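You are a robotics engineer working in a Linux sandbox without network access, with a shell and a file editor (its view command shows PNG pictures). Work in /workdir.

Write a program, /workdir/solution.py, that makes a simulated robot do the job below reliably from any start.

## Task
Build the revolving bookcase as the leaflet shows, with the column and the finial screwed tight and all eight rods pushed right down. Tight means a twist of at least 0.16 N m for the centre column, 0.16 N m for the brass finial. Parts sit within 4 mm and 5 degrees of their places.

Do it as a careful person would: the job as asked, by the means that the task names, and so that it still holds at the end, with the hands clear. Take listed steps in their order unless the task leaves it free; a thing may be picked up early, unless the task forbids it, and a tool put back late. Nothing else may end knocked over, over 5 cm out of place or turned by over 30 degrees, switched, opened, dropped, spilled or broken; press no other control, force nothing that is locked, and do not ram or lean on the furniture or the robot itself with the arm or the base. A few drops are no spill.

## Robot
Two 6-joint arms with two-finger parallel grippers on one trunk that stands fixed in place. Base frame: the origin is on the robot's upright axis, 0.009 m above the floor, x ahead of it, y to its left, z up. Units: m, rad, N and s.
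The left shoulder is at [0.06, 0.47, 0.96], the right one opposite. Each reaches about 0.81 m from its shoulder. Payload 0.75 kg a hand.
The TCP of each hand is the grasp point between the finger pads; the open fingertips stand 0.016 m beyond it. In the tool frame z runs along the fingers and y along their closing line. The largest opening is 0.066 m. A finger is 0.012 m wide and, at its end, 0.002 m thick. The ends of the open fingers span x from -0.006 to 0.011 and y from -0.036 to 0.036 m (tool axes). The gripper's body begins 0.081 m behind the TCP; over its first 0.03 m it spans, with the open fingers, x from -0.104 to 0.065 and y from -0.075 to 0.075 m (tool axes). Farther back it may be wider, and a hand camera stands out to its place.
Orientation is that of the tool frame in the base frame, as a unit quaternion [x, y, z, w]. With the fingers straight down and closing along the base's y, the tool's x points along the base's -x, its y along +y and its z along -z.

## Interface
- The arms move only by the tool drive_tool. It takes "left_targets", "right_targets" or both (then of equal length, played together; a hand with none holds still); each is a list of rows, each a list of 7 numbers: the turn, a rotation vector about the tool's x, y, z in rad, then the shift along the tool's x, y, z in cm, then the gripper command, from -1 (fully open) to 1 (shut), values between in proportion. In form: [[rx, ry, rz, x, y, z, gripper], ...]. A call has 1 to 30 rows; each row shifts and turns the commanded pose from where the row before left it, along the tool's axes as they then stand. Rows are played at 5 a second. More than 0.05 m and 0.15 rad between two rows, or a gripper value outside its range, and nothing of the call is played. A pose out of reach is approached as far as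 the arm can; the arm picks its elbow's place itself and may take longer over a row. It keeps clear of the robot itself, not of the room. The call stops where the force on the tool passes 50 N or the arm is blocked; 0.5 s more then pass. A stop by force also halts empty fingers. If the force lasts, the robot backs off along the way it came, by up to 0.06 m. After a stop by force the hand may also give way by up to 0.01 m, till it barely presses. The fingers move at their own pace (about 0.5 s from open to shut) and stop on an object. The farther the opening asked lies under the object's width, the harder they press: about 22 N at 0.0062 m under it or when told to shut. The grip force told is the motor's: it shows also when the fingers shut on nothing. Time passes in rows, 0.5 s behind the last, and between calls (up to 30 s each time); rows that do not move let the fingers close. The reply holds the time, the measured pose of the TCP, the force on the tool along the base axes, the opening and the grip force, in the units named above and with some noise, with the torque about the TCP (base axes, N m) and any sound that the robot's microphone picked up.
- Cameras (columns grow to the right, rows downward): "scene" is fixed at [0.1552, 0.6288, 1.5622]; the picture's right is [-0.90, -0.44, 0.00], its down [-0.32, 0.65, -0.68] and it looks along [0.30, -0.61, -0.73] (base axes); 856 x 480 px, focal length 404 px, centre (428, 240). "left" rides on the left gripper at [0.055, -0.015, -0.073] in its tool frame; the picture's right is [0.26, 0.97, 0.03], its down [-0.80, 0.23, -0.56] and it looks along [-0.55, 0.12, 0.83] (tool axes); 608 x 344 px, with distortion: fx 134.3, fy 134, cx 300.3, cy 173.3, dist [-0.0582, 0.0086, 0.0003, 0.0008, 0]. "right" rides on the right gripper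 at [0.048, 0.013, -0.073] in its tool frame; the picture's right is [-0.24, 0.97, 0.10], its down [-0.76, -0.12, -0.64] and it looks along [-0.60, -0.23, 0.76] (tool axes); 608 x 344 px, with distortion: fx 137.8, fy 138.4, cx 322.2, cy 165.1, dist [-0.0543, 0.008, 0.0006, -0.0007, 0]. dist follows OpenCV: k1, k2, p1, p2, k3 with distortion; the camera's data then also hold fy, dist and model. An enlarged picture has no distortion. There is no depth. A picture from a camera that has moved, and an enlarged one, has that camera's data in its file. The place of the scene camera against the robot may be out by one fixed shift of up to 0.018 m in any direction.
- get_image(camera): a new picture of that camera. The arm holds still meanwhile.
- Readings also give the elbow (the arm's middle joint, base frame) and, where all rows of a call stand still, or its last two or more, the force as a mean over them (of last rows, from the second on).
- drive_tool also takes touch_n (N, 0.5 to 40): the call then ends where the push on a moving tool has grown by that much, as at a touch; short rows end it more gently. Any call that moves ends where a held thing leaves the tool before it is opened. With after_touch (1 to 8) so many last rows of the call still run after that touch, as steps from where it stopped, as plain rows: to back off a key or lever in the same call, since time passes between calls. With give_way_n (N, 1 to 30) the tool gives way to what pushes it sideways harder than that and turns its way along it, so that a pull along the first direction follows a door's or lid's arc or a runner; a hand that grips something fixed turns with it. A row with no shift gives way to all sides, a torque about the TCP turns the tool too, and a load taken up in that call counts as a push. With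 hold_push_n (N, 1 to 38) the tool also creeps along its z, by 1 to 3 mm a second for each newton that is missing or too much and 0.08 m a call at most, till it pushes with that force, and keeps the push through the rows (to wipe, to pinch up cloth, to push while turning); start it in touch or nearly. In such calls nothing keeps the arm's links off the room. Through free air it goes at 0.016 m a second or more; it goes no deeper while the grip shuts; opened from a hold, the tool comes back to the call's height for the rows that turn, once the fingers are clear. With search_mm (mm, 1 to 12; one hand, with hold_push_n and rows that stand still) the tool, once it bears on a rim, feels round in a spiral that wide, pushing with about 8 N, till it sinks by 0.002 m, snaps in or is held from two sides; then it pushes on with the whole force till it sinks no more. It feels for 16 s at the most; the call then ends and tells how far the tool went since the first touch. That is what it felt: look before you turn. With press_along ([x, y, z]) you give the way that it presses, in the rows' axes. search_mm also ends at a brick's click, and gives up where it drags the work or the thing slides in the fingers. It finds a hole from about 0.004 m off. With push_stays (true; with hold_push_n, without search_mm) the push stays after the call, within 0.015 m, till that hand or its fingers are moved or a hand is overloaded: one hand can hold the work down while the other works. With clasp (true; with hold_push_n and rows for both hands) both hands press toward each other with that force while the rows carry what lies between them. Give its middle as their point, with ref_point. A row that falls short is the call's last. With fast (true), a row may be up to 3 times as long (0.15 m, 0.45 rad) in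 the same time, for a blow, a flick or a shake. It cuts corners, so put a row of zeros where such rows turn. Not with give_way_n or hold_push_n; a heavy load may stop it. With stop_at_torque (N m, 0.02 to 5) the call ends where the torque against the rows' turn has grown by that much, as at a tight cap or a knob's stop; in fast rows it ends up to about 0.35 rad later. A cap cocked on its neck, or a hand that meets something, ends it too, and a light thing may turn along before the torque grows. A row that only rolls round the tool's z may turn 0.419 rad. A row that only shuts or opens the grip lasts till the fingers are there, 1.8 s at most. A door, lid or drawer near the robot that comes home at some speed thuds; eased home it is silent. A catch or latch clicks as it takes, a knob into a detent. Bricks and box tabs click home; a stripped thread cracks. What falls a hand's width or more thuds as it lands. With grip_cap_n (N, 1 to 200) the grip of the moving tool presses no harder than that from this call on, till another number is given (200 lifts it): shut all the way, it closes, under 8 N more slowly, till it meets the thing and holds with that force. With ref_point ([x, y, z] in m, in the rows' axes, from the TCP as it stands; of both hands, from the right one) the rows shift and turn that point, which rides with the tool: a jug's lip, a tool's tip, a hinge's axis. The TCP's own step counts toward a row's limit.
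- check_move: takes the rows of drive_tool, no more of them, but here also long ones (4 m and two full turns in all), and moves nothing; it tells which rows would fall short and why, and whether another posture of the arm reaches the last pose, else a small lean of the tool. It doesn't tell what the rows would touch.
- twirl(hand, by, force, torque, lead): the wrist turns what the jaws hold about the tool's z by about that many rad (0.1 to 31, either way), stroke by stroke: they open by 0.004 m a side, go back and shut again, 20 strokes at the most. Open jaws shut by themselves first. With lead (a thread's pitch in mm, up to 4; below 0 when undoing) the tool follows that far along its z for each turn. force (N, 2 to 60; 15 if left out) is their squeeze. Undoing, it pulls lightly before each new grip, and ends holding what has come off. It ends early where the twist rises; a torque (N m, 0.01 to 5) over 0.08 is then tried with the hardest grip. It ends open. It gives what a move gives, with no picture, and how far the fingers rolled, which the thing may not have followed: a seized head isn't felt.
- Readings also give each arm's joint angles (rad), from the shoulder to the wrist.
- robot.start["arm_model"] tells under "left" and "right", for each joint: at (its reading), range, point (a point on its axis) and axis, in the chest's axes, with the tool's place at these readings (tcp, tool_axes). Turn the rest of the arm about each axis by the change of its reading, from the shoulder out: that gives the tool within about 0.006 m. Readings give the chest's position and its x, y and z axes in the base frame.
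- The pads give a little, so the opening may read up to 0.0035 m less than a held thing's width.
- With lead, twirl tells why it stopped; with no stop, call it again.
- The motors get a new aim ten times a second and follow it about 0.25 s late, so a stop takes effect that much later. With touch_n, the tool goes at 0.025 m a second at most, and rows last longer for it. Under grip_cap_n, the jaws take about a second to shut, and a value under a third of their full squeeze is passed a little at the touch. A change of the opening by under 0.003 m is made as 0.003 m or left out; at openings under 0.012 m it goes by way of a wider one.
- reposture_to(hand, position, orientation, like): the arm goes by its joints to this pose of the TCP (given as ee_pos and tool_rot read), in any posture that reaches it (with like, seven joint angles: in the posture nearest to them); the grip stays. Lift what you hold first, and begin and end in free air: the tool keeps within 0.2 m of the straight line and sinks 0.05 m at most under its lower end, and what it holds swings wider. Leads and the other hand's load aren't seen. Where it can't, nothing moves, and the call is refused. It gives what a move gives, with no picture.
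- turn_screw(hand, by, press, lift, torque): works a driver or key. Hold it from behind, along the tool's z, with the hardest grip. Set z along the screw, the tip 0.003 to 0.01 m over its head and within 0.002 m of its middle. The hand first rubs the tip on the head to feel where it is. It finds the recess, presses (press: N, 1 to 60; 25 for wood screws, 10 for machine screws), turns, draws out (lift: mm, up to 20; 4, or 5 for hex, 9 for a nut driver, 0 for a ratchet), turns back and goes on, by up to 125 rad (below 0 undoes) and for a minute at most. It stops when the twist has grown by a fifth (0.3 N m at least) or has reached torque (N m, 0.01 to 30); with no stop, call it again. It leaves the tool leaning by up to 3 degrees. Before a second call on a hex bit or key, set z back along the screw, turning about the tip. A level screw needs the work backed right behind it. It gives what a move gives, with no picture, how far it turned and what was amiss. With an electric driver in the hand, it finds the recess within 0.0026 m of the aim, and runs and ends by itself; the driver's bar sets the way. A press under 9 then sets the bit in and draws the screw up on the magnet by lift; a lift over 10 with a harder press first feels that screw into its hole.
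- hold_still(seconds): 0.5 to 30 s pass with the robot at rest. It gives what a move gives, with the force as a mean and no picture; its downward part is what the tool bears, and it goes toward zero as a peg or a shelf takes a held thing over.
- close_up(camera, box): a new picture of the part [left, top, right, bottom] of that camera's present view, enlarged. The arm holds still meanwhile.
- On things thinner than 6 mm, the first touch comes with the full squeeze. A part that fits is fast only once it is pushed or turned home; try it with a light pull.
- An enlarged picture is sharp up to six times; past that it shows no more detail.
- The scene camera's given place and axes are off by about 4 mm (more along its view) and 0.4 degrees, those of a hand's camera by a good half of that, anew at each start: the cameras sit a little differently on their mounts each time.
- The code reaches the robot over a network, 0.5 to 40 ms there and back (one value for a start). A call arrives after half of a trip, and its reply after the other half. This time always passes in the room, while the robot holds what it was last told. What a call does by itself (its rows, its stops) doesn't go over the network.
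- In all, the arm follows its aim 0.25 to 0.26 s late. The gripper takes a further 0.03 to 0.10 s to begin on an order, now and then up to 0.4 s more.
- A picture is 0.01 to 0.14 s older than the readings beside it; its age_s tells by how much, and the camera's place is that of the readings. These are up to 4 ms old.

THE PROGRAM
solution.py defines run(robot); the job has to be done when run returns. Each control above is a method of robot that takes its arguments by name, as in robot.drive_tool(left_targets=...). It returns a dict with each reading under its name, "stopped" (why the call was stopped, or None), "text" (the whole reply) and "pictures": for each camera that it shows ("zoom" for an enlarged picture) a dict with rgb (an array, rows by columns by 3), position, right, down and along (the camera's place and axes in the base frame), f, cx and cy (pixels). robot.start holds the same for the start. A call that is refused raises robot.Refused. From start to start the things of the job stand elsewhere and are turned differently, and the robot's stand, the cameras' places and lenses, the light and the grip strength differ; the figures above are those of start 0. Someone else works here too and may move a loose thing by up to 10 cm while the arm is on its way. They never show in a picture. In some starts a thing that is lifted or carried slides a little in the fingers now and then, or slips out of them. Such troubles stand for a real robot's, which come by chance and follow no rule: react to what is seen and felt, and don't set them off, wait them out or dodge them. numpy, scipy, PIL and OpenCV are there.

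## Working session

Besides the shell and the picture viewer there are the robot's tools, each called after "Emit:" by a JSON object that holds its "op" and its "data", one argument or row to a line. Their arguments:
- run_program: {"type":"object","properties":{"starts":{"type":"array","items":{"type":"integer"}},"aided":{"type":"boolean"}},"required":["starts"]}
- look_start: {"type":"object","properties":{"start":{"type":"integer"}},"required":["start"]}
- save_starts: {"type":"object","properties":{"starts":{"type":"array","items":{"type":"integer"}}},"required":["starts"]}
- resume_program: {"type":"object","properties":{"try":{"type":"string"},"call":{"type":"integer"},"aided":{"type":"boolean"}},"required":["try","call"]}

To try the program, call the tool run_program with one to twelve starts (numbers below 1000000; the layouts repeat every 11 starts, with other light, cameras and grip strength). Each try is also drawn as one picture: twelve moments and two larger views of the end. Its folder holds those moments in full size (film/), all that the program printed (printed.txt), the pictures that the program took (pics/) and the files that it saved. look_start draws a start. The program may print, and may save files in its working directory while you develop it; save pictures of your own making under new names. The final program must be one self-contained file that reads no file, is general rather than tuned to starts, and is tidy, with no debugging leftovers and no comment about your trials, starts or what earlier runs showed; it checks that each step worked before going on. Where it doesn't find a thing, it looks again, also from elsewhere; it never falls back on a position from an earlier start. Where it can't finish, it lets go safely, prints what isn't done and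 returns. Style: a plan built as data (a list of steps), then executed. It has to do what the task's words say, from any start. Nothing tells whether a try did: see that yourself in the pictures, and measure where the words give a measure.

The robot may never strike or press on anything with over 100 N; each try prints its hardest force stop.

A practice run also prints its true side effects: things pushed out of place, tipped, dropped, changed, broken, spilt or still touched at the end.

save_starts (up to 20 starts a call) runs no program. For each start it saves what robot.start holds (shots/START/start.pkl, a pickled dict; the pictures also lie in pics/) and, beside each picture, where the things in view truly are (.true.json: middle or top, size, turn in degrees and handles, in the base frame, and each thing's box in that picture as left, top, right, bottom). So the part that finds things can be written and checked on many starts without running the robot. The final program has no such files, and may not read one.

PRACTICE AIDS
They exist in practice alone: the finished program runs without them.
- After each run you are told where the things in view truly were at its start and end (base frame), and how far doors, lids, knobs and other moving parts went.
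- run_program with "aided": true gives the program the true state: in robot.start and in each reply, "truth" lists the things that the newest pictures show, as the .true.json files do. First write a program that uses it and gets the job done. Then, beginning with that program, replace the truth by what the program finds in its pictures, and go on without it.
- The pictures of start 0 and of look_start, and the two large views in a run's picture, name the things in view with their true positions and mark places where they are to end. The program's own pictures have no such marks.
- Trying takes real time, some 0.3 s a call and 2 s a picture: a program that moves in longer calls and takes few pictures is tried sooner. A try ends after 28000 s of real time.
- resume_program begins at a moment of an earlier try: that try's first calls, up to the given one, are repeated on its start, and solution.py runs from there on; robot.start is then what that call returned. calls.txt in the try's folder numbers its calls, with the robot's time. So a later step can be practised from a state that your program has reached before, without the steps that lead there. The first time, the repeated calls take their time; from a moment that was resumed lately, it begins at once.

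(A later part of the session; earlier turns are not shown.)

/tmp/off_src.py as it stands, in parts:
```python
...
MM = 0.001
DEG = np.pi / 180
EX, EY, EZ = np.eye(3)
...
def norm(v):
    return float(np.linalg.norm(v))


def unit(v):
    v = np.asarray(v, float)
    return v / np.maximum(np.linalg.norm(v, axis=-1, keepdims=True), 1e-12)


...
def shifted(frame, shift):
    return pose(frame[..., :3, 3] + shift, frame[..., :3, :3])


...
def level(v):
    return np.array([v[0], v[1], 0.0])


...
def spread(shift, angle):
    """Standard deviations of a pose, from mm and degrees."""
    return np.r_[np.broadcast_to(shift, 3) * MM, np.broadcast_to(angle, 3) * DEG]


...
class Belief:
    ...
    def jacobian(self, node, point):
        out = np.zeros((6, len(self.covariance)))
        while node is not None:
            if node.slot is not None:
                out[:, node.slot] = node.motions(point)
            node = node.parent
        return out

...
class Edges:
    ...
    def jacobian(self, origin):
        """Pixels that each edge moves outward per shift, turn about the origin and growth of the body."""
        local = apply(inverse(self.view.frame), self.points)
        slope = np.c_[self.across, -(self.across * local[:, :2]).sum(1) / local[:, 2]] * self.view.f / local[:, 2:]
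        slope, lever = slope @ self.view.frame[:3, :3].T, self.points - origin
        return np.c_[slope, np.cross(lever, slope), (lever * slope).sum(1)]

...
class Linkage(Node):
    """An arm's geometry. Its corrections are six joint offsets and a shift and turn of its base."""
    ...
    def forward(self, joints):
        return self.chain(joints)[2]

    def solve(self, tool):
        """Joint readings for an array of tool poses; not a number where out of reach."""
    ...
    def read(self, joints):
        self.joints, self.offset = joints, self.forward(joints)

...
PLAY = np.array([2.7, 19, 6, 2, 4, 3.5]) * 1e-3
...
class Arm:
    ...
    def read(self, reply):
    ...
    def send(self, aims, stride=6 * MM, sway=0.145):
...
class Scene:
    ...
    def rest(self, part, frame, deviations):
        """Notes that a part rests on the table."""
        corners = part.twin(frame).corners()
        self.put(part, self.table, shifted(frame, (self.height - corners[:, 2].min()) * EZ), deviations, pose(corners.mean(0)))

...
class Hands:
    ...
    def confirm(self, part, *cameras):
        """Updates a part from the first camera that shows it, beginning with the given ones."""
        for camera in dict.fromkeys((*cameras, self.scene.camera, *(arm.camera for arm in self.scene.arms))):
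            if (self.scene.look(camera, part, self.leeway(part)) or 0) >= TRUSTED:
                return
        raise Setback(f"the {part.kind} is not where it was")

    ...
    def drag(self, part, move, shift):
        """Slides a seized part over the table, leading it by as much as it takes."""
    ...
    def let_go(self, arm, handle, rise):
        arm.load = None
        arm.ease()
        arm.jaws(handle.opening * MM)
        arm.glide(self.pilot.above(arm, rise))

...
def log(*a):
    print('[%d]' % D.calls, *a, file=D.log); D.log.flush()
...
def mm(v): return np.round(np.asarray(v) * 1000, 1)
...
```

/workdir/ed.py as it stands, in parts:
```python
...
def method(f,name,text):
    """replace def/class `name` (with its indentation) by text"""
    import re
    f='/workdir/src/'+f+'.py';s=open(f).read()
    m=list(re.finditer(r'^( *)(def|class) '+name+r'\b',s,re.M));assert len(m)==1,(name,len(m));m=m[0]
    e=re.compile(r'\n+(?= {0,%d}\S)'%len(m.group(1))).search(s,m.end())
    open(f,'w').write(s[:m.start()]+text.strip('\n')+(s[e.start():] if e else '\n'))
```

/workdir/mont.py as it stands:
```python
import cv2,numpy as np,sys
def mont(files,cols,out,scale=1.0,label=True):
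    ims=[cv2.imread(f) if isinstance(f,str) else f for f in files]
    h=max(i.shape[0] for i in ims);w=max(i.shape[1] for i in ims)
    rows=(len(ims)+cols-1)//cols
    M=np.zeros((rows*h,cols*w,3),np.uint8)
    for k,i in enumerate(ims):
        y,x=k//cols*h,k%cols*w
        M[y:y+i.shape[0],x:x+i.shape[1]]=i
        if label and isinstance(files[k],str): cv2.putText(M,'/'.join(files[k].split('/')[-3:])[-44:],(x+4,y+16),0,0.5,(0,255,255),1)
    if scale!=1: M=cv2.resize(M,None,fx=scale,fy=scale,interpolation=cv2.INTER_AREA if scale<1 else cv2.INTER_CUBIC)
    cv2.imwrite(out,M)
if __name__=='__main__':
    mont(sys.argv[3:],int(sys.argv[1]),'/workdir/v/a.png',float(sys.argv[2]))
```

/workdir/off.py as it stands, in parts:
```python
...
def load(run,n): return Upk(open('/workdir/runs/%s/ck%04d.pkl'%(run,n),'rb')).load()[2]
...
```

```bash
cd /workdir && cat src/z_dev.py 2>/dev/null || cat z_dev.py; cat xd.py; cat build.py
```

```text
# ================================================================ development only
import pickle, time, traceback, os, base64, zlib, io
np.set_printoptions(precision=1, suppress=True, linewidth=220, legacy='1.25')
class D: setbacks = 0; calls = 0; t = 0; log = None; data = []; view = None; im = None; last = None; hist = []; quiet = None
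class Abort(BaseException): pass
def log(*a):
    print('[%d]' % D.calls, *a, file=D.log); D.log.flush()
class Pk(pickle.Pickler):
    def persistent_id(s, o):
        if isinstance(o, type) and globals().get(o.__name__) is o and o.__name__ not in ('Rotation', 'ConvexHull'): return o.__name__
        if type(o) is list:
            for k, v in SHAPES.items():
                if v is o: return 'SHAPES[%r]' % k
class Upk(pickle.Unpickler):
    def persistent_load(s, n): return OldHandle if n == 'Handle' else eval(n)
class OldHandle:
    def __new__(c, *a): return Handle(*(a[:2] + a[3:] if len(a) == 6 else a))
def checkpoint(i, job):
    with open('ck%04d.pkl' % D.calls, 'wb') as f: Pk(f).dump((i, D.calls, job))
def mm(v): return np.round(np.asarray(v) * 1000, 1)
class Proxy:
    def __getattr__(s, n):
        if n.startswith('__'): raise AttributeError(n)
        f = getattr(D.robot, n)
        if n in ('start', 'Refused'): return f
        def g(**k):
            D.calls += 1
            r = f(**k); D.t = r.get('time', D.t)
            if n not in ('close_up', 'get_image'):
                D.last = r
                std = ('ee_pos', 'tool_rot', 'ft_force', 'mean force', 'wrist_torque', 'gripper_width', 'grasp_force', 'joint angles', '_elbow', 'chest', 'joints allow', 'time:')
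                x = [l for l in r['text'].split('\n') if l and not any(q in l for q in std)]
                if x or n != 'drive_tool': log('  !', n, {a: b for a, b in k.items() if 'targets' not in a}, x)
            return r
        return g
def wrapm(cls, name, before=None, after=None):
    f = getattr(cls, name)
    def g(s, *a, **k):
        c = before(s, *a, **k) if before else None
        r = f(s, *a, **k)
        if after: after(s, r, c, *a, **k)
        return r
    setattr(cls, name, g)
def _obs(s, r, c, view, part, leeway=None):
    if view is None: return log('   obs', part.kind, 'out of sight')
    d = gap(part.frame, c)
    with open('obs.pkl', 'ab') as f: Pk(f).dump(dict(n=D.calls, k=view.k, cam=view.camera.name, gains=view.camera.gains, frame=view.frame, f=view.f, part=part.twin(part.frame), on=getattr(part.parent, 'kind', 'table' if part.parent is s.table else 'hand'), cov=s.belief.sighting(part, view.camera)[1], r=r, screens=[(b.kind, b.frame.astype('f4'), b.size) for b in s.screens(view.camera, part)]))
    log('   obs', view.camera.name, part.kind, 'hidden' if r is None else '%.2f' % r, ' '.join('(%.2f n%d s%.1f)' % x for x in D.hist), mm(d[:3]), d[3:] / DEG)
    if D.view is not view: D.view, D.im = view, np.clip(view.rgb, 0, 255).astype(np.uint8)[:, :, ::-1].copy()
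    e = Edges(view, part, s.screens(view.camera, part), 7)
    for p, kd in zip(e.pixels, e.kind):
        cv2.circle(D.im, tuple(int(x) for x in np.round(p * 16)), 14, [(0, 255, 0), (0, 255, 160), (255, 255, 0), (255, 0, 255)][int(kd)] if (r or 0) >= TRUSTED else (0, 0, 255), -1, cv2.LINE_AA, 4)
    cv2.putText(D.im, str(D.calls), (4, 18), 0, 0.6, (0, 255, 255), 2)
    cv2.imwrite('o%04d.jpg' % D.calls, D.im, [1, 85])
D.k = 0
wrapm(View, '__init__', lambda s, *a: (setattr(s, 'k', D.k), setattr(D, 'k', D.k + 1)))
def _pre(s, view, part, leeway=None):
    D.hist = []; return part.frame.copy()
wrapm(Scene, 'observe', _pre, _obs)
wrapm(Scene, 'fit', None, lambda s, r, c, *a: D.hist.append((r.support, r.count, r.surprise)))
wrapm(Scene, 'search', None, lambda s, r, c, b, *a, **k: log(' search', b.kind, *[('%.2f' % r.support, mm(r.found.place), round(r.found.yaw / DEG), round(tilt(r.found.frame) / DEG), round(r.found.size, 3)) for r in r[:2]]))
wrapm(Arm, 'send', lambda s, *a, **k: s.aim.copy(), lambda s, r, c, *a, **k: D.data.append(dict(n=D.calls, h=s.name, before=c, aim=s.aim.copy(), q=s.joints.copy(), f=s.force, tq=D.last[s.name + '_wrist_torque'], w=s.width, load=s.load and s.load.kind)))
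wrapm(Arm, 'glide', None, lambda s, r, c, goal, *a, **k: D.quiet is None and log('  glide', s.name, mm(goal[:3, 3]), 'miss', mm(s.miss(goal, s.load and s.load.place)), gap(goal, s.tool.frame)[3:] / DEG, 'F', s.force, 'w', mm(s.width), '' if k.get('free', True) else 'contact'))
wrapm(Arm, 'trim', lambda *a, **k: D.calls, lambda s, r, c, rider, target, *a, **k: log('  trim', D.calls - c, 'off', mm(rider.place - target)))
wrapm(Arm, 'sink', lambda s, *a, **k: (setattr(D, 'quiet', []), s.push), lambda s, r, c, goal, *a, **k: (log('  sink', r, k, 'miss', mm(s.miss(goal, s.load and s.load.place)), 'push %.0f' % c[1], [round(x) for x in D.quiet], 'F', s.force), setattr(D, 'quiet', None)))
wrapm(Arm, 'follow', None, lambda s, *a, **k: D.quiet is not None and D.quiet.append(s.push))
wrapm(Arm, 'jaws', lambda s, *a, **k: s.tool.place, lambda s, r, c, *a, **k: log('  jaws', s.name, mm(s.width), 'moved', mm(s.tool.place - c), 'F', s.force))
wrapm(Pilot, 'travel', lambda *a, **k: time.process_time(), lambda s, r, c, arm, goal, *a, **k: log(' travel', arm.name, mm(goal[:3, 3]), 'miss', mm(arm.miss(goal)), 'q', np.round(arm.joints / DEG), 'cpu %.1f' % (time.process_time() - c)))
wrapm(Hands, 'seize', lambda s, part, r: log(' take', part.kind, mm(part.place), r.arm.name, round(r.cost, 2), 'dir', np.round(100 * r.hold[:3, 2]), mm(r.hold[:3, 3])))
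wrapm(Hands, 'revolve', lambda s, parts, a: log(' revolve %.0f' % (a / DEG)))
wrapm(Arm, 'press', lambda s, *a, **k: s.tool.place, lambda s, r, c, *a, **k: log('  press', np.array(a), 'moved', mm(s.tool.place - c), 'F', s.force, 'twist', s.torque[2]))
wrapm(Arm, 'yields', lambda s: s.force, lambda s, r, c: r and log('  YIELDS', c))
wrapm(Hands, 'release', lambda s, move, goal, *a: log('  release at', mm(move.arm.load.place - goal.place), 'tilt %.1f' % (tilt(move.arm.load.frame) / DEG)))
wrapm(Hands, 'examine', None, lambda s, r, c, p: log('  examined', p.kind, mm(p.offset[:3, 3] / p.size), 'tilt %.1f' % (tilt(p.frame) / DEG)))
def upgrade(job):
    job.__dict__.setdefault('wanted', None)
    for a in job.scene.arms: a.__dict__.setdefault('torque', np.zeros(3))
    if not hasattr(job.hands, 'posts'):
        job.hands.posts = {}; job.hands.focus = None if job.hands.site is None else (job.hands.site + np.outer([0.06, 0.22], EZ), job.scene.parts)
    job.__dict__.setdefault('berth', None); job.hands.__dict__.setdefault('lost', None); job.hands.__dict__.setdefault('girth', 0.01)
    if job.hands.focus and len(job.hands.focus) == 2: job.hands.focus += (0.3,)
    if not hasattr(job.scene, 'mapped'):
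        m = np.zeros(FINE_GRID.shape[:2], bool)
        if job.bare is not None: m[np.rint((job.bare[:, 1] + .8) / .004).astype(int), np.rint((job.bare[:, 0] - .17) / .004).astype(int)] = 1
        job.scene.mapped = grown(m, 8)
def state(job):
    log('STATE size %.4f table %.1f' % (job.belief.size, 1000 * job.scene.height), 'site', job.site is not None and mm(job.site))
    for p in job.scene.parts:
        log('  part', p.kind, mm(p.place), 'yaw %.1f tilt %.1f' % (p.yaw / DEG, tilt(p.frame) / DEG), 'on', getattr(p.parent, 'kind', '-'), mm(p.offset[:3, 3] / job.belief.size))
def traced(i, step):
    def act(job, *a):
        log('STEP', i, step.title, 't %.0f cpu %.0f' % (D.t, time.process_time())); D.job = job
        checkpoint(i, job)
        try: return step.action(job, *a)
        except Setback as e:
            log('SETBACK', e, ' <- '.join(f.name for f in traceback.extract_tb(e.__traceback__)[::-1] if f.name != 'g'))
            checkpoint(i, job)
            D.setbacks += 1
            if D.setbacks > STRICT: raise Abort(str(e))
            raise
        except Exception:
            log('BUG', traceback.format_exc()); checkpoint(i, job); raise
    return step._replace(action=act)
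_run, _Job = run, Job
def run(robot):
    global PLAN
    D.robot, D.log, first = robot, open('log.txt', 'w'), 0
    if RESUME:
        first, D.calls, job = Upk(io.BytesIO(zlib.decompress(base64.b64decode(RESUME)))).load()
        Job.__init__ = lambda s, r: s.__dict__.update(job.__dict__)
        D.job = job; upgrade(job)
    if FIRST: first = FIRST
    if 'extra' in globals() or LAST < 99: Job.stand_down = lambda s: 0
    PLAN = [traced(i, s) for i, s in enumerate(PLAN)][first:LAST]
    try:
        _run(Proxy())
        if 'extra' in globals(): extra(D.job)
    except (Exception, Abort) as e:
        log(traceback.format_exc()); print('FAILED', repr(e))
    finally:
        checkpoint(first + len(PLAN), D.job) if not os.path.exists('ck%04d.pkl' % D.calls) else 0
        state(D.job); pickle.dump(D.data, open('data.pkl', 'wb')); log('END t %.0f cpu %.0f' % (D.t, time.process_time()))
wrapm(Hands, 'right', lambda s, part: (lambda r: log(' right', mm(part.place), r.arm.name, round(r.cost, 2), 'dir', np.round(100 * (part.frame @ r.hold)[:3, 2]), mm(r.hold[:3, 3]), 'q', np.round(r.arm.linkage.solve(part.frame @ r.hold) / DEG)))(s.flank(part)))
wrapm(Hands, 'gauge', None, lambda s, r, c, p, *a: log('  gauged', p.kind, mm(p.offset[:3, 3] / p.size), 'tilt %.1f' % (tilt(p.offset) / DEG)))
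wrapm(Hands, 'shortfall', None, lambda s, r, c, *a: log('  shortfall', mm(r)))
wrapm(Hands, 'review', None, lambda s, r, c, *a: len(s.boards) > 1 and log('  skew %.1f' % (D.job.skew / DEG)))
_recover = Job.recover
def _rec(job):
    try: _recover(job)
    except Exception as e:
        log('SETBACK in recover' if isinstance(e, Setback) else 'BUG ' + traceback.format_exc(), e, ' <- '.join(f.name for f in traceback.extract_tb(e.__traceback__)[::-1] if f.name != 'g'))
        D.setbacks += 3
        if D.setbacks > STRICT: raise Abort(str(e))
        raise
Job.recover = _rec
def _sk(s, sought, tiles, *a, **k):
    if k.get('fallen'):
        with open('seek%04d.pkl' % D.calls, 'wb') as f: Pk(f).dump((D.job, sought, [(v.k, v.camera.name, v.frame, v.f, c) for v, c in tiles]))
    return time.process_time()
wrapm(Scene, 'search', _sk, lambda s, r, c, *a, **k: k and log(' search cpu %.0f' % (time.process_time() - c)))
wrapm(Job, 'relay', lambda s, part, *a: log(' relay', part.kind))
wrapm(Job, 'stow', lambda s, part, *a: log(' stow', part.kind))

# ---- test of the recovery: the program itself opens its fingers on the way
DROPS = {'rod': [1, 7, 0.15, 0.8]}
_follow = Arm.follow
def _f(s, path, trust=.6, stride=6 * MM):
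    if not hasattr(D, 'rng'): D.rng = np.random.default_rng(int(abs(s.joints[0]) * 1e6))
    d = s.load and stride > 30 * MM and DROPS.get(s.load.kind)
    if d and d[0] and len(D.job.fitted(s.load.kind)) >= d[1]:
        d[0] -= 1
        k = int(D.rng.uniform(*d[2:]) * len(path)) + 1
        _follow(s, path[:k], trust, stride)
        log('DROP', s.load.kind, mm(s.load.place))
        with contextlib.suppress(Setback): s.jaws(min(s.width + 14 * MM, WIDEST))
        s.jaws(0)
        raise Setback('test drop')
    return _follow(s, path, trust, stride)
Arm.follow = _f
"""build.py [final] [last=N] [ck=path] [loose=N setbacks allowed] [first=step] [x=extra.py]"""
import sys,glob,base64,zlib
a=dict((x.split('=')+[1])[:2] for x in sys.argv[1:])
s=''.join(open(f).read() for f in sorted(glob.glob('/workdir/src/*.py')))
if 'final' not in a:
    s+=open('/workdir/z_dev.py').read()
    s+='\nLAST=%s\nSTRICT=%s\nRESUME=%r\n'%(a.get('last',99),'%s\nFIRST=%s'%(a.get('loose',0),a.get('first',0)),base64.b64encode(zlib.compress(open(a['ck'],'rb').read())) if 'ck' in a else None)
    if 'x' in a: s+=open(a['x']).read()
compile(s,'solution.py','exec')
open('/workdir/solution.py','w').write(s)
```

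```bash
cd /workdir && cat > t6.py <<'E'
from off import *
import re,sys
for s in map(int,sys.argv[2:]):
    r=sys.argv[1]+'_start%d'%s;data=pickle.load(open('runs/%s/data.pkl'%r,'rb'));t=open('runs/%s/log.txt'%r).read()
    ns=[int(x) for x in re.findall(r'\[(\d+)\]\s+take foot',t)]
    for n in ns[:3]:
        rows=[d for d in data if n<d['n']<n+34 and d['w']<.015]
        L=Linkage(np.array([.06,.47*(1 if rows[0]['h']=='left' else -1),.96]))
        for d in rows:
            T=L.forward(d['q']);J=L.jacobian(d['q'],T[:3,3])
            print(s,d['h'][0],d['n'],mm(T[:3,3]),'lead',mm(L.forward(d['aim'])[:3,3]-T[:3,3]),d['f'],np.round((d['aim']-d['q'])/DEG,1),'tq',np.round(np.r_[d['f'],d['tq']]@J,1))
        print('q',np.round(d['q']/DEG))
E
timeout 200 python3 t6.py 033 198 208 202 | cut -c1-170; tail -5 runs/033_start198/printed.txt; ls runs/033_start198 | grep -v '^o\|^ck'
```

```text
198 r 241 [ 531.1 -109.4  787. ] lead [-2.5 -0.4 -9.3] [-5.4  -3.27  1.38] [ 0.1  1.1 -0.4 -0.1  0.3  0.1] tq [ 0.4  0.2  1.4 -0.1  1.1 -0. ]
198 r 242 [ 530.  -110.   787.2] lead [-18.2  17.5  10.2] [21.   4.8 -4.4] [ 2.2 -1.6  1.1  0.8  0.6  0.1] tq [-5.3 -0.7 -4.6 -1.2 -3.7  0. ]
198 r 243 [ 525.  -110.7  787.1] lead [-26.2  27.4  10.2] [21.8 -1.  -3.2] [ 3.2 -1.5  0.9  1.6  0.8  0.2] tq [-8.2 -1.  -4.2 -2.1 -3.3 -0. ]
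198 r 244 [ 515.6 -107.6  787.1] lead [-30.7  33.2  10. ] [21.4 -3.5 -2.6] [ 3.8 -1.4  0.9  2.2  0.4  0.2] tq [-9.3 -0.9 -3.7 -2.5 -2.8 -0. ]
198 r 245 [ 508.6 -103.6  787.1] lead [-39.3  39.7   9.8] [22.9 -3.4 -2.7] [ 4.9 -1.4  0.8  2.1  0.8  0.3] tq [-9.8 -1.1 -4.1 -2.7 -3.  -0.1]
198 r 246 [ 503.5 -100.6  786.3] lead [ 5.1 -3.   0.8] [-5.7 -1.1 -2.4] [-0.5 -0.  -0.1 -0.  -0.4 -0.4] tq [1.7 2.4 2.5 0.6 1.3 0. ]
198 r 258 [504.5 -99.9 786.2] lead [-2.6  0.6 -8.4] [-3.38 -3.08  0.02] [ 0.2  0.9 -0.1 -0.  -0.2  0.1] tq [-0.2  0.7  1.4 -0.   0.8  0. ]
198 r 259 [ 503.5 -100.1  786.2] lead [-17.9  17.9  10.2] [18.7  2.2 -3.9] [ 2.1 -1.5  0.9  1.4  0.4 -0.1] tq [-5.9 -0.5 -3.9 -1.6 -3.1  0. ]
198 r 260 [495.  -99.8 786.2] lead [-23.2  26.3   9.9] [15.5 -5.9 -2.7] [ 3.  -1.2  0.4  1.7  0.3 -0. ] tq [-8.3  0.1 -1.9 -2.3 -1.6  0. ]
198 r 261 [491.1 -98.3 786.2] lead [-33.   35.7  10. ] [21.3 -3.6 -2.8] [ 4.3 -1.3  0.6  2.1  0.1  0.3] tq [-9.4 -0.7 -3.6 -2.7 -2.6 -0. ]
198 r 262 [488.5 -97.6 786.1] lead [-43.4  45.4  10. ] [18.3 -8.4 -0.6] [ 5.8 -1.4  0.7  2.  -0.1  0.2] tq [-10.4  -1.1  -2.6  -2.9  -1.7   0. ]
198 r 263 [488.5 -97.9 785.8] lead [0.  0.3 0.3] [ 0.1  0.3 -8.5] [ 0.   0.1 -0.2  0.   0.3 -0. ] tq [0.1 4.6 2.3 0.2 0.1 0. ]
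q [41. 49. 67.  1. 54.  3.]
198 r 258 [504.5 -99.9 786.2] lead [-2.6  0.6 -8.4] [-3.38 -3.08  0.02] [ 0.2  0.9 -0.1 -0.  -0.2  0.1] tq [-0.2  0.7  1.4 -0.   0.8  0. ]
198 r 259 [ 503.5 -100.1  786.2] lead [-17.9  17.9  10.2] [18.7  2.2 -3.9] [ 2.1 -1.5  0.9  1.4  0.4 -0.1] tq [-5.9 -0.5 -3.9 -1.6 -3.1  0. ]
198 r 260 [495.  -99.8 786.2] lead [-23.2  26.3   9.9] [15.5 -5.9 -2.7] [ 3.  -1.2  0.4  1.7  0.3 -0. ] tq [-8.3  0.1 -1.9 -2.3 -1.6  0. ]
198 r 261 [491.1 -98.3 786.2] lead [-33.   35.7  10. ] [21.3 -3.6 -2.8] [ 4.3 -1.3  0.6  2.1  0.1  0.3] tq [-9.4 -0.7 -3.6 -2.7 -2.6 -0. ]
198 r 262 [488.5 -97.6 786.1] lead [-43.4  45.4  10. ] [18.3 -8.4 -0.6] [ 5.8 -1.4  0.7  2.  -0.1  0.2] tq [-10.4  -1.1  -2.6  -2.9  -1.7   0. ]
198 r 263 [488.5 -97.9 785.8] lead [0.  0.3 0.3] [ 0.1  0.3 -8.5] [ 0.   0.1 -0.2  0.   0.3 -0. ] tq [0.1 4.6 2.3 0.2 0.1 0. ]
198 r 275 [490.3 -94.9 784.8] lead [-3.   0.2 -8.4] [-2.42 -2.61  1.39] [ 0.2  0.8  0.   0.1 -0.2 -0. ] tq [-0.2 -0.1  0.7 -0.1  0.7  0. ]
198 r 276 [489.9 -95.  785. ] lead [-18.4  19.   10. ] [19.3  3.7 -2.7] [ 2.3 -1.6  1.2  1.  -0.1  0.8] tq [-5.6 -1.4 -4.2 -1.7 -3.4 -0. ]
198 r 277 [486.9 -94.6 784.8] lead [-27.2  28.3  10.2] [20.2 -2.4 -3.6] [ 3.2 -1.5  1.   2.2 -0.   0.4] tq [-8.5 -0.3 -3.  -2.7 -2.7 -0.1]
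198 r 278 [482.9 -93.2 785. ] lead [-35.8  36.8   9.9] [20.9 -6.4 -0.9] [ 4.4 -1.3  0.7  2.4  0.2  0.4] tq [-10.5  -1.5  -3.1  -3.5  -2.3  -0. ]
198 r 279 [470.3 -86.6 785.2] lead [-37.3  39.5   9.6] [14.3 -9.4 -4.1] [ 4.6 -1.1  0.2  2.7 -0.  -0.1] tq [-9.4  1.5 -0.1 -3.  -0.9  0. ]
198 r 280 [464.7 -81.5 784.8] lead [ 5.6 -5.1  0.4] [-4.  -0.7 -7.5] [-0.7  0.  -0.1 -0.3 -0.   0.1] tq [ 1.3  4.6  2.9  0.6  0.5 -0. ]
q [44. 55. 54.  1. 72.  4.]
198 r 275 [490.3 -94.9 784.8] lead [-3.   0.2 -8.4] [-2.42 -2.61  1.39] [ 0.2  0.8  0.   0.1 -0.2 -0. ] tq [-0.2 -0.1  0.7 -0.1  0.7  0. ]
198 r 276 [489.9 -95.  785. ] lead [-18.4  19.   10. ] [19.3  3.7 -2.7] [ 2.3 -1.6  1.2  1.  -0.1  0.8] tq [-5.6 -1.4 -4.2 -1.7 -3.4 -0. ]
198 r 277 [486.9 -94.6 784.8] lead [-27.2  28.3  10.2] [20.2 -2.4 -3.6] [ 3.2 -1.5  1.   2.2 -0.   0.4] tq [-8.5 -0.3 -3.  -2.7 -2.7 -0.1]
198 r 278 [482.9 -93.2 785. ] lead [-35.8  36.8   9.9] [20.9 -6.4 -0.9] [ 4.4 -1.3  0.7  2.4  0.2  0.4] tq [-10.5  -1.5  -3.1  -3.5  -2.3  -0. ]
198 r 279 [470.3 -86.6 785.2] lead [-37.3  39.5   9.6] [14.3 -9.4 -4.1] [ 4.6 -1.1  0.2  2.7 -0.  -0.1] tq [-9.4  1.5 -0.1 -3.  -0.9  0. ]
198 r 280 [464.7 -81.5 784.8] lead [ 5.6 -5.1  0.4] [-4.  -0.7 -7.5] [-0.7  0.  -0.1 -0.3 -0.   0.1] tq [ 1.3  4.6  2.9  0.6  0.5 -0. ]
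198 r 292 [467.1 -79.5 787.3] lead [ -2.3  -1.4 -10.6] [-1.92 -1.77  0.43] [-0.   1.2 -0.2  0.2  0.   0. ] tq [ 0.   0.2  0.7  0.   0.6 -0. ]
198 r 293 [466.7 -79.5 787.3] lead [-17.7  18.8  10.1] [14.3 -0.7 -2.5] [ 2.2 -1.3  0.5  1.2  0.1  0.5] tq [-5.8 -0.2 -2.2 -1.8 -1.9 -0.1]
198 r 294 [466.3 -79.5 787.4] lead [-30.4  28.1  10. ] [17.  -4.5 -3.8] [ 3.5 -1.1  0.3  2.1  0.9  0.7] tq [-8.4  0.4 -1.8 -2.7 -2.  -0.1]
198 r 295 [451.7 -69.1 788.8] lead [-25.   30.3  12. ] [ 11.8 -10.   -1.7] [ 3.3 -1.  -0.5  2.  -0.1  0.6] tq [-8.6  0.8  0.1 -2.9 -0.2 -0.1]
198 r 296 [451.3 -68.2 788.8] lead [-44.7  39.9  -9.8] [  9.6 -18.4   0.8] [ 5.2  1.3 -0.6  2.6 -0.4  0.7] tq [-11.    0.8   1.9  -3.7   1.4  -0.1]
198 r 297 [451.5 -68.3 788.2] lead [-0.2  0.1  0.6] [1.2 1.7 3.1] [ 0.  -0.1  0.   0.   0.1  0.2] tq [ 0.2 -2.1 -1.5  0.2 -0.4 -0. ]
q [46. 54. 55.  0. 71.  6.]
208 r 235 [533.1 -46.2 784.3] lead [ -4.3  -2.7 -13.3] [ 0.31 -0.3   2.49] [ 0.   1.   0.4  0.1  0.  -0.1] tq [-0.2 -1.6 -0.9  0.1 -0.1  0. ]
208 r 236 [527.  -49.2 784.3] lead [-16.1  15.4  11. ] [18.3  5.3 -4. ] [ 1.9 -1.6  1.1  0.4  0.2 -0.1] tq [-5.2 -0.4 -3.6 -1.  -3.   0. ]
208 r 237 [516.4 -49.5 784.4] lead [-21.8  21.5  10.8] [18.4  0.4 -4.2] [ 2.6 -1.6  1.   1.1  0.  -0.4] tq [-7.5  0.3 -2.6 -1.6 -2.3  0. ]
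208 r 238 [502.2 -46.4 784.2] lead [-25.3  25.2  10.8] [16.4 -2.7 -1.2] [ 3.  -1.4  0.8  1.5 -0.  -0.4] tq [-8.  -0.8 -2.6 -1.7 -1.7 -0. ]
208 r 239 [485.6 -38.4 784.6] lead [-27.6  25.5  10.3] [17.  -1.8 -2.3] [ 3.2 -1.4  0.8  1.4 -0.   0. ] tq [-8.  -0.2 -2.4 -1.7 -1.7 -0. ]
208 r 240 [464.  -26.8 784.2] lead [-25.9  24.1  10.4] [11.2 -5.8 -0.1] [ 3.  -1.3  0.6  1.6 -0.3 -0.3] tq [-7.4 -0.5 -1.  -1.5 -0.6  0.1]
208 r 241 [443.9 -15.2 784.3] lead [-27.8  24.1  10.2] [11.7 -4.3  1.1] [ 3.2 -1.  -0.1  1.6  0.7 -0.4] tq [-7.  -1.4 -1.8 -1.4 -0.9  0.1]
208 r 242 [421.   -3.3 784.4] lead [-27.1  22.4   9.4] [13.1 -4.   0.3] [ 3.1 -0.8 -0.4  1.5  0.7 -0.3] tq [-7.5 -0.9 -1.6 -1.6 -0.8  0. ]
208 r 243 [401.7   9.  784. ] lead [-29.   22.7  10.2] [11.6 -5.  -0.4] [ 3.2 -1.  -0.1  1.5  0.2 -0.2] tq [-7.3 -0.3 -0.8 -1.4 -0.5  0.1]
208 r 244 [378.5  19.2 784.1] lead [-28.4  22.5   9.5] [10.3 -7.1 -0.3] [ 3.  -0.7 -0.4  2.2 -0.1 -0.9] tq [-7.4  0.3  0.3 -1.5  0.3  0.1]
208 r 245 [372.   24.1 784.3] lead [-44.9  27.7  -8.6] [  9.1 -16.2   1.3] [ 4.6  1.4 -1.   2.4 -0.2  0. ] tq [-9.4  1.   2.8 -2.   2.  -0.1]
208 r 246 [372.1  24.1 784.3] lead [-62.   33.8  -9.2] [ 12.  -13.5   1.5] [ 6.4  1.3 -0.9  2.6  0.4 -0.1] tq [-10.    0.1   1.4  -2.1   1.2  -0.1]
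208 r 247 [371.7  24.6 784.2] lead [ 0.4 -0.5  0.1] [-0.9  1.5  0.1] [-0.2  0.  -0.2  0.6  0.3 -0.3] tq [ 1.  -0.1 -0.2  0.4 -0.2  0.1]
208 r 259 [373.3  24.8 783.1] lead [-0.7 -0.6 -6.9] [-1.99 -3.74  0.15] [-0.   0.8 -0.2  0.2 -0.1 -0.4] tq [-0.2  0.8  1.4 -0.1  0.9  0. ]
208 r 260 [371.8  24.3 783.2] lead [-21.4  12.7  10.2] [14.6  4.7 -3.6] [ 2.1 -1.3  0.5  1.2  0.4  0.1] tq [-5.7  0.1 -2.5 -1.4 -2.1 -0. ]
q [59. 52. 60. -3. 58. -1.]
208 r 259 [373.3  24.8 783.1] lead [-0.7 -0.6 -6.9] [-1.99 -3.74  0.15] [-0.   0.8 -0.2  0.2 -0.1 -0.4] tq [-0.2  0.8  1.4 -0.1  0.9  0. ]
208 r 260 [371.8  24.3 783.2] lead [-21.4  12.7  10.2] [14.6  4.7 -3.6] [ 2.1 -1.3  0.5  1.2  0.4  0.1] tq [-5.7  0.1 -2.5 -1.4 -2.1 -0. ]
208 r 261 [358.5  25.4 783.3] lead [-23.5  17.    9.8] [ 9.5 -4.8 -2.3] [ 2.4 -0.9 -0.2  1.4  0.1 -0.4] tq [-6.2  1.1  0.4 -1.7 -0.1  0.1]
208 r 262 [355.7  27.  783.2] lead [-28.7  18.9  -8.6] [  4.2 -19.8   3.6] [ 3.   1.5 -1.2  1.3 -0.3 -0. ] tq [-7.9  0.6  3.7 -2.   3.   0. ]
208 r 263 [354.9  29.5 782.9] lead [-32.3  21.4  -8.3] [  4.1 -23.    5.6] [ 3.3  1.5 -1.4  1.6 -0.3 -0.1] tq [-8.8 -0.   3.9 -2.3  3.5  0. ]
208 r 264 [352.2  35.7 782.8] lead [-32.9  20.2  -7.9] [  5.4 -20.1   2. ] [ 3.3  1.1 -0.7  1.7 -0.7 -0. ] tq [-8.6  1.5  4.  -2.4  3.  -0. ]
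208 r 265 [351.9  35.9 782.8] lead [-33.7  22.5  10.8] [13.  -7.8 -0.1] [ 3.3 -1.  -0.1  2.2 -0.2 -0.2] tq [-8.8  0.2  0.2 -2.5  0.2 -0. ]
208 r 266 [351.8  35.9 782.8] lead [-35.8  22.2  10.9] [15.2 -3.7 -0.5] [ 3.5 -1.3  0.4  2.1 -0.4 -0.3] tq [-8.7 -0.3 -0.9 -2.4 -0.5 -0. ]
208 r 267 [345.1  38.6 782.7] lead [-31.2  19.2  11.1] [13.1 -2.5 -4.9] [ 3.1 -1.3  0.5  1.8 -0.4 -0.2] tq [-7.4  2.1  0.2 -1.9 -0.6  0. ]
208 r 268 [344.2  38.7 782.7] lead [-28.4  17.2  11.2] [15.3 -0.2 -2.9] [ 2.7 -1.2  0.   1.8  0.3 -0.7] tq [-7.9  0.5 -1.3 -2.1 -1.2  0.1]
208 r 269 [341.5  38.7 782.9] lead [-24.   13.8  10.9] [12.9 -0.3 -4.7] [ 2.3 -1.2  0.2  1.4  0.4 -0.7] tq [-6.7  1.5 -0.6 -1.7 -1.1  0.1]
208 r 270 [339.5  38.8 782.7] lead [-16.3  15.   14.9] [ 7.3 -4.3 -7.4] [ 1.7 -1.2 -0.5  1.5  0.1 -1.2] tq [-5.   4.3  2.3 -1.1  0.3  0.2]
208 r 271 [339.5  38.9 782.7] lead [-11.1  12.8  15.1] [ 5.1 -5.1 -8.4] [ 1.1 -1.1 -0.7  1.6  0.2 -1.8] tq [-4.2  5.   3.  -0.9  0.5  0.2]
208 r 272 [339.6  38.8 782.8] lead [-8.9  5.  -7. ] [ 1.7 -7.5 -0.2] [ 0.7  1.1 -0.7  1.2  0.1 -1.4] tq [-3.1  1.   1.7 -0.7  1.   0.1]
208 r 273 [339.7  38.9 782.7] lead [-1.1  1.4 -6.9] [ -4.3 -11.    1.1] [ 0.   0.9 -0.5  0.5 -0.3 -1. ] tq [-1.   1.2  3.1 -0.2  2.1  0.1]
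208 r 274 [339.7  38.8 782.7] lead [ 7.9  6.5 15.8] [ -5.1  -7.  -10.1] [-0.3 -1.1 -0.7 -0.1 -0.7 -0.9] tq [0.4 7.5 5.8 0.2 2.1 0.2]
208 r 275 [339.9  38.9 782.7] lead [10.2 -1.8 -6.4] [-10.2  -8.5   0.9] [-0.9  1.2 -1.  -0.4 -0.5 -1.1] tq [2.6 1.9 3.8 1.  2.6 0.3]
208 r 276 [340.   38.9 782.6] lead [15.  -3.9 -6.2] [-11.7 -10.8   3.1] [-1.4  1.3 -1.3 -0.3 -0.3 -1.1] tq [2.7 1.  3.9 0.9 3.  0.2]
208 r 277 [339.9  39.1 782.5] lead [19.2 -7.6 -6.2] [-13.9  -9.1   2.8] [-1.9  1.2 -1.  -0.4 -0.3 -1.1] tq [4.4 1.  3.8 1.3 2.9 0.1]
208 r 278 [340.   39.2 782.4] lead [24.8 -8.6 -5.7] [-14.9  -8.8   1.8] [-2.2  1.1 -0.9 -1.  -1.  -0.6] tq [5.  1.8 4.3 1.4 3.1 0.1]
208 r 279 [340.3  39.4 782.4] lead [ 29.3 -11.2  -5.5] [-20.  -11.8   4. ] [-2.7  1.2 -1.2 -1.2 -0.7 -0.4] tq [6.8 1.4 5.1 1.9 4.  0.1]
208 r 280 [340.2  39.2 782.4] lead [ 0.1  0.2 -0. ] [-1.5 -0.2  7. ] [ 0.  -0.   0.1 -0.1 -0.1  0.1] tq [ 0.7 -3.7 -1.6  0.2  0.2  0. ]
q [61. 53. 59.  0. 60. -3.]
208 r 291 [339.5  38.4 784.1] lead [-0.5 -1.3 -9.1] [-2.79 -5.29  0.32] [-0.   1.  -0.1 -0.  -0.4 -0.1] tq [-0.2  0.7  1.6  0.1  1.   0.1]
208 r 292 [339.6  38.3 784. ] lead [ 7.6 -5.8 -8.2] [-3.4 -1.6 -0.6] [-0.8  1.1 -0.7 -0.4  0.4 -0.4] tq [1.2 0.7 1.  0.2 0.5 0.1]
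208 r 293 [339.7  38.3 784. ] lead [12.6 -8.1 -8.2] [-7.2 -2.1 -0.5] [-1.2  1.2 -0.7 -0.8  0.3 -0.6] tq [2.8 1.1 1.7 0.9 0.9 0.2]
208 r 294 [339.8  38.4 783.9] lead [ 17.  -10.2  -8.1] [-8.9 -2.1  0.7] [-1.7  1.2 -0.7 -1.   0.2 -0.6] tq [3.7 0.6 1.7 1.  1.1 0.2]
208 r 295 [340.   38.5 783.8] lead [ 21.2 -12.3  -7.9] [-12.5  -3.6   2.5] [-2.1  1.2 -0.8 -1.2  0.2 -0.5] tq [5.2 0.1 2.1 1.5 1.7 0.1]
208 r 296 [340.   38.5 783.7] lead [ 25.5 -14.3  -7.7] [-13.9  -4.    2. ] [-2.5  1.1 -0.6 -1.4 -0.1 -0.6] tq [5.8 0.7 2.6 1.6 2.  0.1]
208 r 297 [340.1  38.6 783.7] lead [ 30.5 -15.2  -7.4] [-16.   -3.7   2.8] [-2.9  1.  -0.4 -1.7 -0.9 -0.4] tq [7.  0.6 2.8 1.9 2.4 0.1]
208 r 298 [340.2  38.6 783.6] lead [ 34.7 -17.3  -7.2] [-17.8  -3.4   3. ] [-3.3  1.  -0.5 -1.8 -0.9 -0.4] tq [8.  0.5 2.9 2.3 2.5 0.1]
208 r 299 [345.3  37.8 783.3] lead [ 33.8 -18.7  -6.8] [-17.9  -1.3   1.4] [-3.2  0.9 -0.4 -1.9 -0.6 -0.1] tq [8.7 1.1 2.8 2.5 2.1 0. ]
208 r 300 [349.   36.4 783.5] lead [ 32.7 -16.5  11.7] [-12.    7.8  -0.7] [-3.  -1.5  0.7 -1.9 -0.7 -0.1] tq [ 8.3  0.4  0.1  2.3 -0.   0. ]
208 r 301 [348.8  36.2 783.7] lead [ 0.2  0.2 -0.2] [-0.8 -1.2 -0.8] [ 0.   0.2 -0.4 -0.1  0.3  0. ] tq [ 0.1  0.8  0.7 -0.2  0.3 -0. ]
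q [60. 53. 59.  1. 59. -5.]
202 l 189 [545.7  15.9 793.4] lead [  0.6   2.8 -11.3] [-8.19  4.88  1.1 ] [ 0.1  1.1 -0.2  0.2 -0.3 -0.3] tq [-1.4  0.8  1.9 -0.   1.7  0. ]
202 l 190 [533.3  26.8 794.1] lead [-12.3 -11.4  10.7] [18.  -8.7 -6.3] [-1.4 -1.5  0.9 -0.2  0.3  0.8] tq [ 3.8  0.9 -3.  -0.  -3.4 -0.1]
202 l 191 [519.2  35.  794. ] lead [-18.4 -15.2  10.3] [19.8 -6.8 -7.2] [-2.  -1.5  1.2 -0.5  0.5  1.2] tq [ 5.4  1.4 -3.1  0.2 -3.5 -0.1]
202 l 192 [501.9  40.8 794. ] lead [-21.9 -18.3   9.9] [18.8 -3.3 -6.2] [-2.4 -1.4  0.7 -0.1  0.9  0.6] tq [ 6.6  1.2 -3.   0.2 -3.3 -0.2]
202 l 193 [482.9  43.1 794.3] lead [-25.  -19.3   9.2] [19.  -0.6 -6.5] [-2.7 -1.4  0.9 -0.1  0.9  0.6] tq [ 7.9  1.5 -2.7  0.4 -3.5 -0.2]
202 l 194 [459.1  43.1 794.5] lead [-24.  -19.6   8.7] [19.8 -0.9 -1.4] [-2.8 -1.1  0.5 -0.3  0.9  0.7] tq [ 8.  -1.6 -4.8 -0.  -3.7 -0.1]
202 l 195 [437.1  40.8 794.5] lead [-26.7 -18.7   8.3] [18.8  0.1  0.4] [-2.9 -1.2  0.7 -0.4  1.1  0.8] tq [ 8.  -2.3 -4.8 -0.1 -3.4 -0.1]
202 l 196 [412.6  37.7 794.6] lead [-26.1 -17.6   8. ] [18.4 -0.3 -1.3] [-2.8 -1.1  0.5 -0.4  1.3  1. ] tq [ 7.7 -1.2 -4.2 -0.1 -3.3 -0.1]
202 l 197 [386.9  34.8 794.8] lead [-25.4 -16.9   7.5] [18.5  0.4  0.4] [-2.7 -0.8  0.2 -0.3  1.5  0.9] tq [ 8.1 -2.  -4.5 -0.3 -3.3 -0.1]
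202 l 198 [364.1  32.2 795.1] lead [-28.1 -16.    7. ] [17.7  0.8 -0.3] [-3.1 -1.   0.6 -0.5  1.   0.9] tq [ 7.9 -1.5 -4.  -0.2 -3.2 -0.1]
202 l 199 [339.1  30.4 795. ] lead [-27.5 -14.9   6.7] [17.3  1.4 -0.6] [-2.9 -0.9  0.4 -0.4  1.4  1. ] tq [ 7.9 -1.1 -3.4 -0.3 -3.1 -0.1]
202 l 200 [330.   28.7 795. ] lead [-26.9 -12.7   6.7] [17.3 -0.5 -0.9] [-2.6 -1.   0.7 -1.3  1.6  1.8] tq [ 7.5 -1.2 -3.9 -0.4 -3.2 -0.2]
202 l 201 [329.   28.9 794.9] lead [-28.4  -6.  -12.6] [16.7 -3.5 -0.2] [-2.3  1.2  0.4  0.8  1.9 -0.1] tq [ 6.4 -2.1 -5.  -0.5 -3.  -0. ]
202 l 202 [329.1  28.9 794.9] lead [-26.8  -4.  -13. ] [15.4 -6.2 -0.6] [-2.   1.2  0.5  0.6  2.   0.2] tq [ 5.3 -2.1 -5.5 -0.7 -2.7 -0.1]
202 l 203 [328.4  29.5 794.9] lead [-24.4  -2.9 -13.1] [14.3 -4.3  1.3] [-1.8  1.2  0.6  0.2  1.6  0.8] tq [ 5.3 -2.8 -5.2 -0.8 -2.6 -0.2]
202 l 204 [327.9  30.2 794.7] lead [-21.8  -2.2 -13.1] [13.8 -4.3  0.1] [-1.6  1.2  0.5  0.5  1.4  0.4] tq [ 5.1 -2.1 -4.7 -0.7 -2.5 -0.2]
202 l 205 [327.8  30.5 794.6] lead [-16.3  -5.2  -9.8] [ 7.8  2.1 -0.2] [-1.4  1.3 -0.3  0.3  1.3  0.8] tq [ 4.2 -0.5 -1.3 -0.3 -1.7 -0.2]
202 l 206 [327.9  30.6 794.6] lead [-13.9  -4.5  -9.9] [ 6.3  1.  -0.2] [-1.1  1.4 -0.5  0.9  1.3  0.2] tq [ 3.3 -0.4 -1.2 -0.3 -1.3 -0.3]
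202 l 207 [328.   30.6 794.5] lead [-11.5  -3.7 -10. ] [4.1 3.1 0. ] [-0.9  1.4 -0.5  0.3  1.1  0.2] tq [ 2.7  0.1  0.   0.  -0.9 -0.1]
202 l 208 [328.2  30.8 794.5] lead [ -9.3  -3.1 -10.1] [ 1.6  2.7 -0.4] [-0.8  1.4 -0.4  0.1  0.5  0.3] tq [ 1.7  0.4  0.5 -0.1 -0.5 -0.2]
202 l 209 [328.3  30.8 794.5] lead [ -7.   -2.4 -10.3] [-0.1  2.4  0.1] [-0.6  1.5 -0.6  0.   0.7  0.6] tq [ 0.9  0.2  0.7 -0.1 -0.2 -0.2]
202 l 210 [328.3  30.9 794.5] lead [ 0.  -0.1  0. ] [ 0.9 -1.1  1.1] [-0.   0.  -0.2  1.   0.1 -0.9] tq [-0.  -0.6 -0.6 -0.1  0.1 -0. ]
q [-50.  33. 106. -73.  24. 107.]
foot within reach: the foot does not come
foot within reach: the foot does not come
foot within reach: the foot does not come
foot within reach: the foot does not come
Not done: foot within reach; ring on the spindle; shelf on the spindle; column screwed tight; partition 1 in its groove; partition 2 in its groove; partition 3 in its groove; partition 4 in its groove; partitions upright; top board on the pin; rod 1 pushed down; rod 2 pushed down; rod 3 pushed down; rod 4 pushed down; rod 5 pushed down; rod 6 pushed down; rod 7 pushed down; rod 8 pushed down; finial screwed tight; everything in its place
calls.txt
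data.pkl
film
film.png
log.txt
pics
printed.txt
solution.py
```

```bash
cd /workdir && cat ed.py | head -30; python3 - <<'E'
from ed import *
method('h_hands','drag','''    def drag(self, part, move, shift):
        """Slides a seized part over the table. The more it has to be led, the more of its weight the hand takes."""
        arm, lead, done = move.arm, np.zeros(3), np.zeros(3)
        start, origin = arm.tool.frame, part.frame
        for _ in range(20):
            stage = done + unit(shift - done) * min(norm(shift - done), 25 * MM)
            goal = arm.linkage.solve(shifted(start, stage + lead + (2 * MM + 0.25 * norm(lead)) * EZ))
            if norm(shift - done) < 4 * MM or norm(lead) > 45 * MM or not np.isfinite(goal).all():
                break
            arm.send([goal + np.sign(goal - arm.joints) * PLAY] * 2, 4 * MM)
            done = level(arm.tool.place - start[:3, 3])
            lead += 0.6 * (stage - done)
            self.scene.rest(part, shifted(origin, done), spread([5, 5, 0.1], 0))
        self.let_go(arm, move.handle, 70 * MM)
        self.confirm(part, arm.camera)
''')
E
python3 build.py last=5 loose=3; cat ev.py l.sh o.sh
```

```text
def sub(f,a,b):
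    f='/workdir/src/'+f+'.py'
    s=open(f).read(); assert s.count(a)==1,(f,s.count(a),a); open(f,'w').write(s.replace(a,b))
def method(f,name,text):
    """replace def/class `name` (with its indentation) by text"""
    import re
    f='/workdir/src/'+f+'.py';s=open(f).read()
    m=list(re.finditer(r'^( *)(def|class) '+name+r'\b',s,re.M));assert len(m)==1,(name,len(m));m=m[0]
    e=re.compile(r'\n+(?= {0,%d}\S)'%len(m.group(1))).search(s,m.end())
    open(f,'w').write(s[:m.start()]+text.strip('\n')+(s[e.start():] if e else '\n'))
"""ev.py kinds runs... : re-fit saved observations, support stats per kind and camera, and for displaced (false) poses"""
from off import *
def evaluate(O,neg=True):
    rng=np.random.default_rng(0);R={}
    for o in O:
        v,S=view_of(o),screens_of(o);b=Body(o['part'].kind,o['part'].frame,o['part'].size)
        f=Fit(v,b,S,o['cov']+np.diag(np.r_[spread(1,.5),0]**2));o['fit']=f;f.view=None
        if f.count<14: continue
        g=0
        if neg:
            g=Fit(v,b.twin(shifted(b.frame,.06*heading(rng.uniform(0,7)))),S,o['cov']+np.diag(np.r_[spread([8,8,2],[2,2,4]),0]**2));g=g.support*(g.count>=14)*(norm(g.found.place-b.place)>.01)
        o['neg']=g
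        R.setdefault((b.kind,o['cam']=='scene'),[]).append((f.support,g))
    for k,v in sorted(R.items()):
        v=np.array(v);print('%-10s %-5s n%-4d'%(k[0],['hand','scene'][k[1]],len(v)),np.percentile(v[:,0],[0,10,50,90]),'ok %.2f'%(v[:,0]>=TRUSTED).mean(),*(('| false',np.percentile(v[:,1],[50,90,100])) if neg else ()))
def pick(kinds,runs,n=40):
    O=[o for r in runs for o in observations(r)];out=[]
    for k in kinds:
        for sc in (0,1):
            L=[o for o in O if o['part'].kind==k and (o['cam']=='scene')==sc and o['n']>60];out+=L[::max(1,len(L)//n)]
    return out
def worst(O,n=6,cols=3,k=.7,skip=0):
    W=sorted([o for o in O if o['fit'].count>=14],key=lambda o:o['fit'].support)[skip:][:n]
    print([(o['run'],o['n'],round(o['fit'].support,2)) for o in W]);mont([draw(view_of(o),[o['fit'].found],screens_of(o)) for o in W],cols,'v/a.png',k)
if __name__=='__main__':
    O=pick(sys.argv[1].split(','),sys.argv[2:]);evaluate(O);worst(O)
#!/bin/bash
# l.sh RUNDIR FROM TO [grep -E pattern]
awk -v a=$2 -v b=$3 '/^\[/{n=substr($1,2)+0; if(n>=a&&n<=b&&$2!="part"&&$2!="Traceback")print}' runs/$1/log.txt | grep -E "${4:-.}" | sed -E 's/ +/ /g; s/\[ /[/g; s/ \]/]/g; s/-0\.([] ])/0\1/g; s/\.([] ])/\1/g; s/ \[0 0 0\]//g; s/([^0-9])0\.([0-9])/\1.\2/g' | sed -E 's/([0-9])\.\./\1./g' | cut -c1-170
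#!/bin/bash
# o.sh RUNDIR COLS SCALE n n n...
d=runs/$1; c=$2; s=$3; shift 3; rm -f v/a.png
python3 mont.py $c $s $(for n in "$@"; do printf "$d/o%04d.jpg " $n; done)
```

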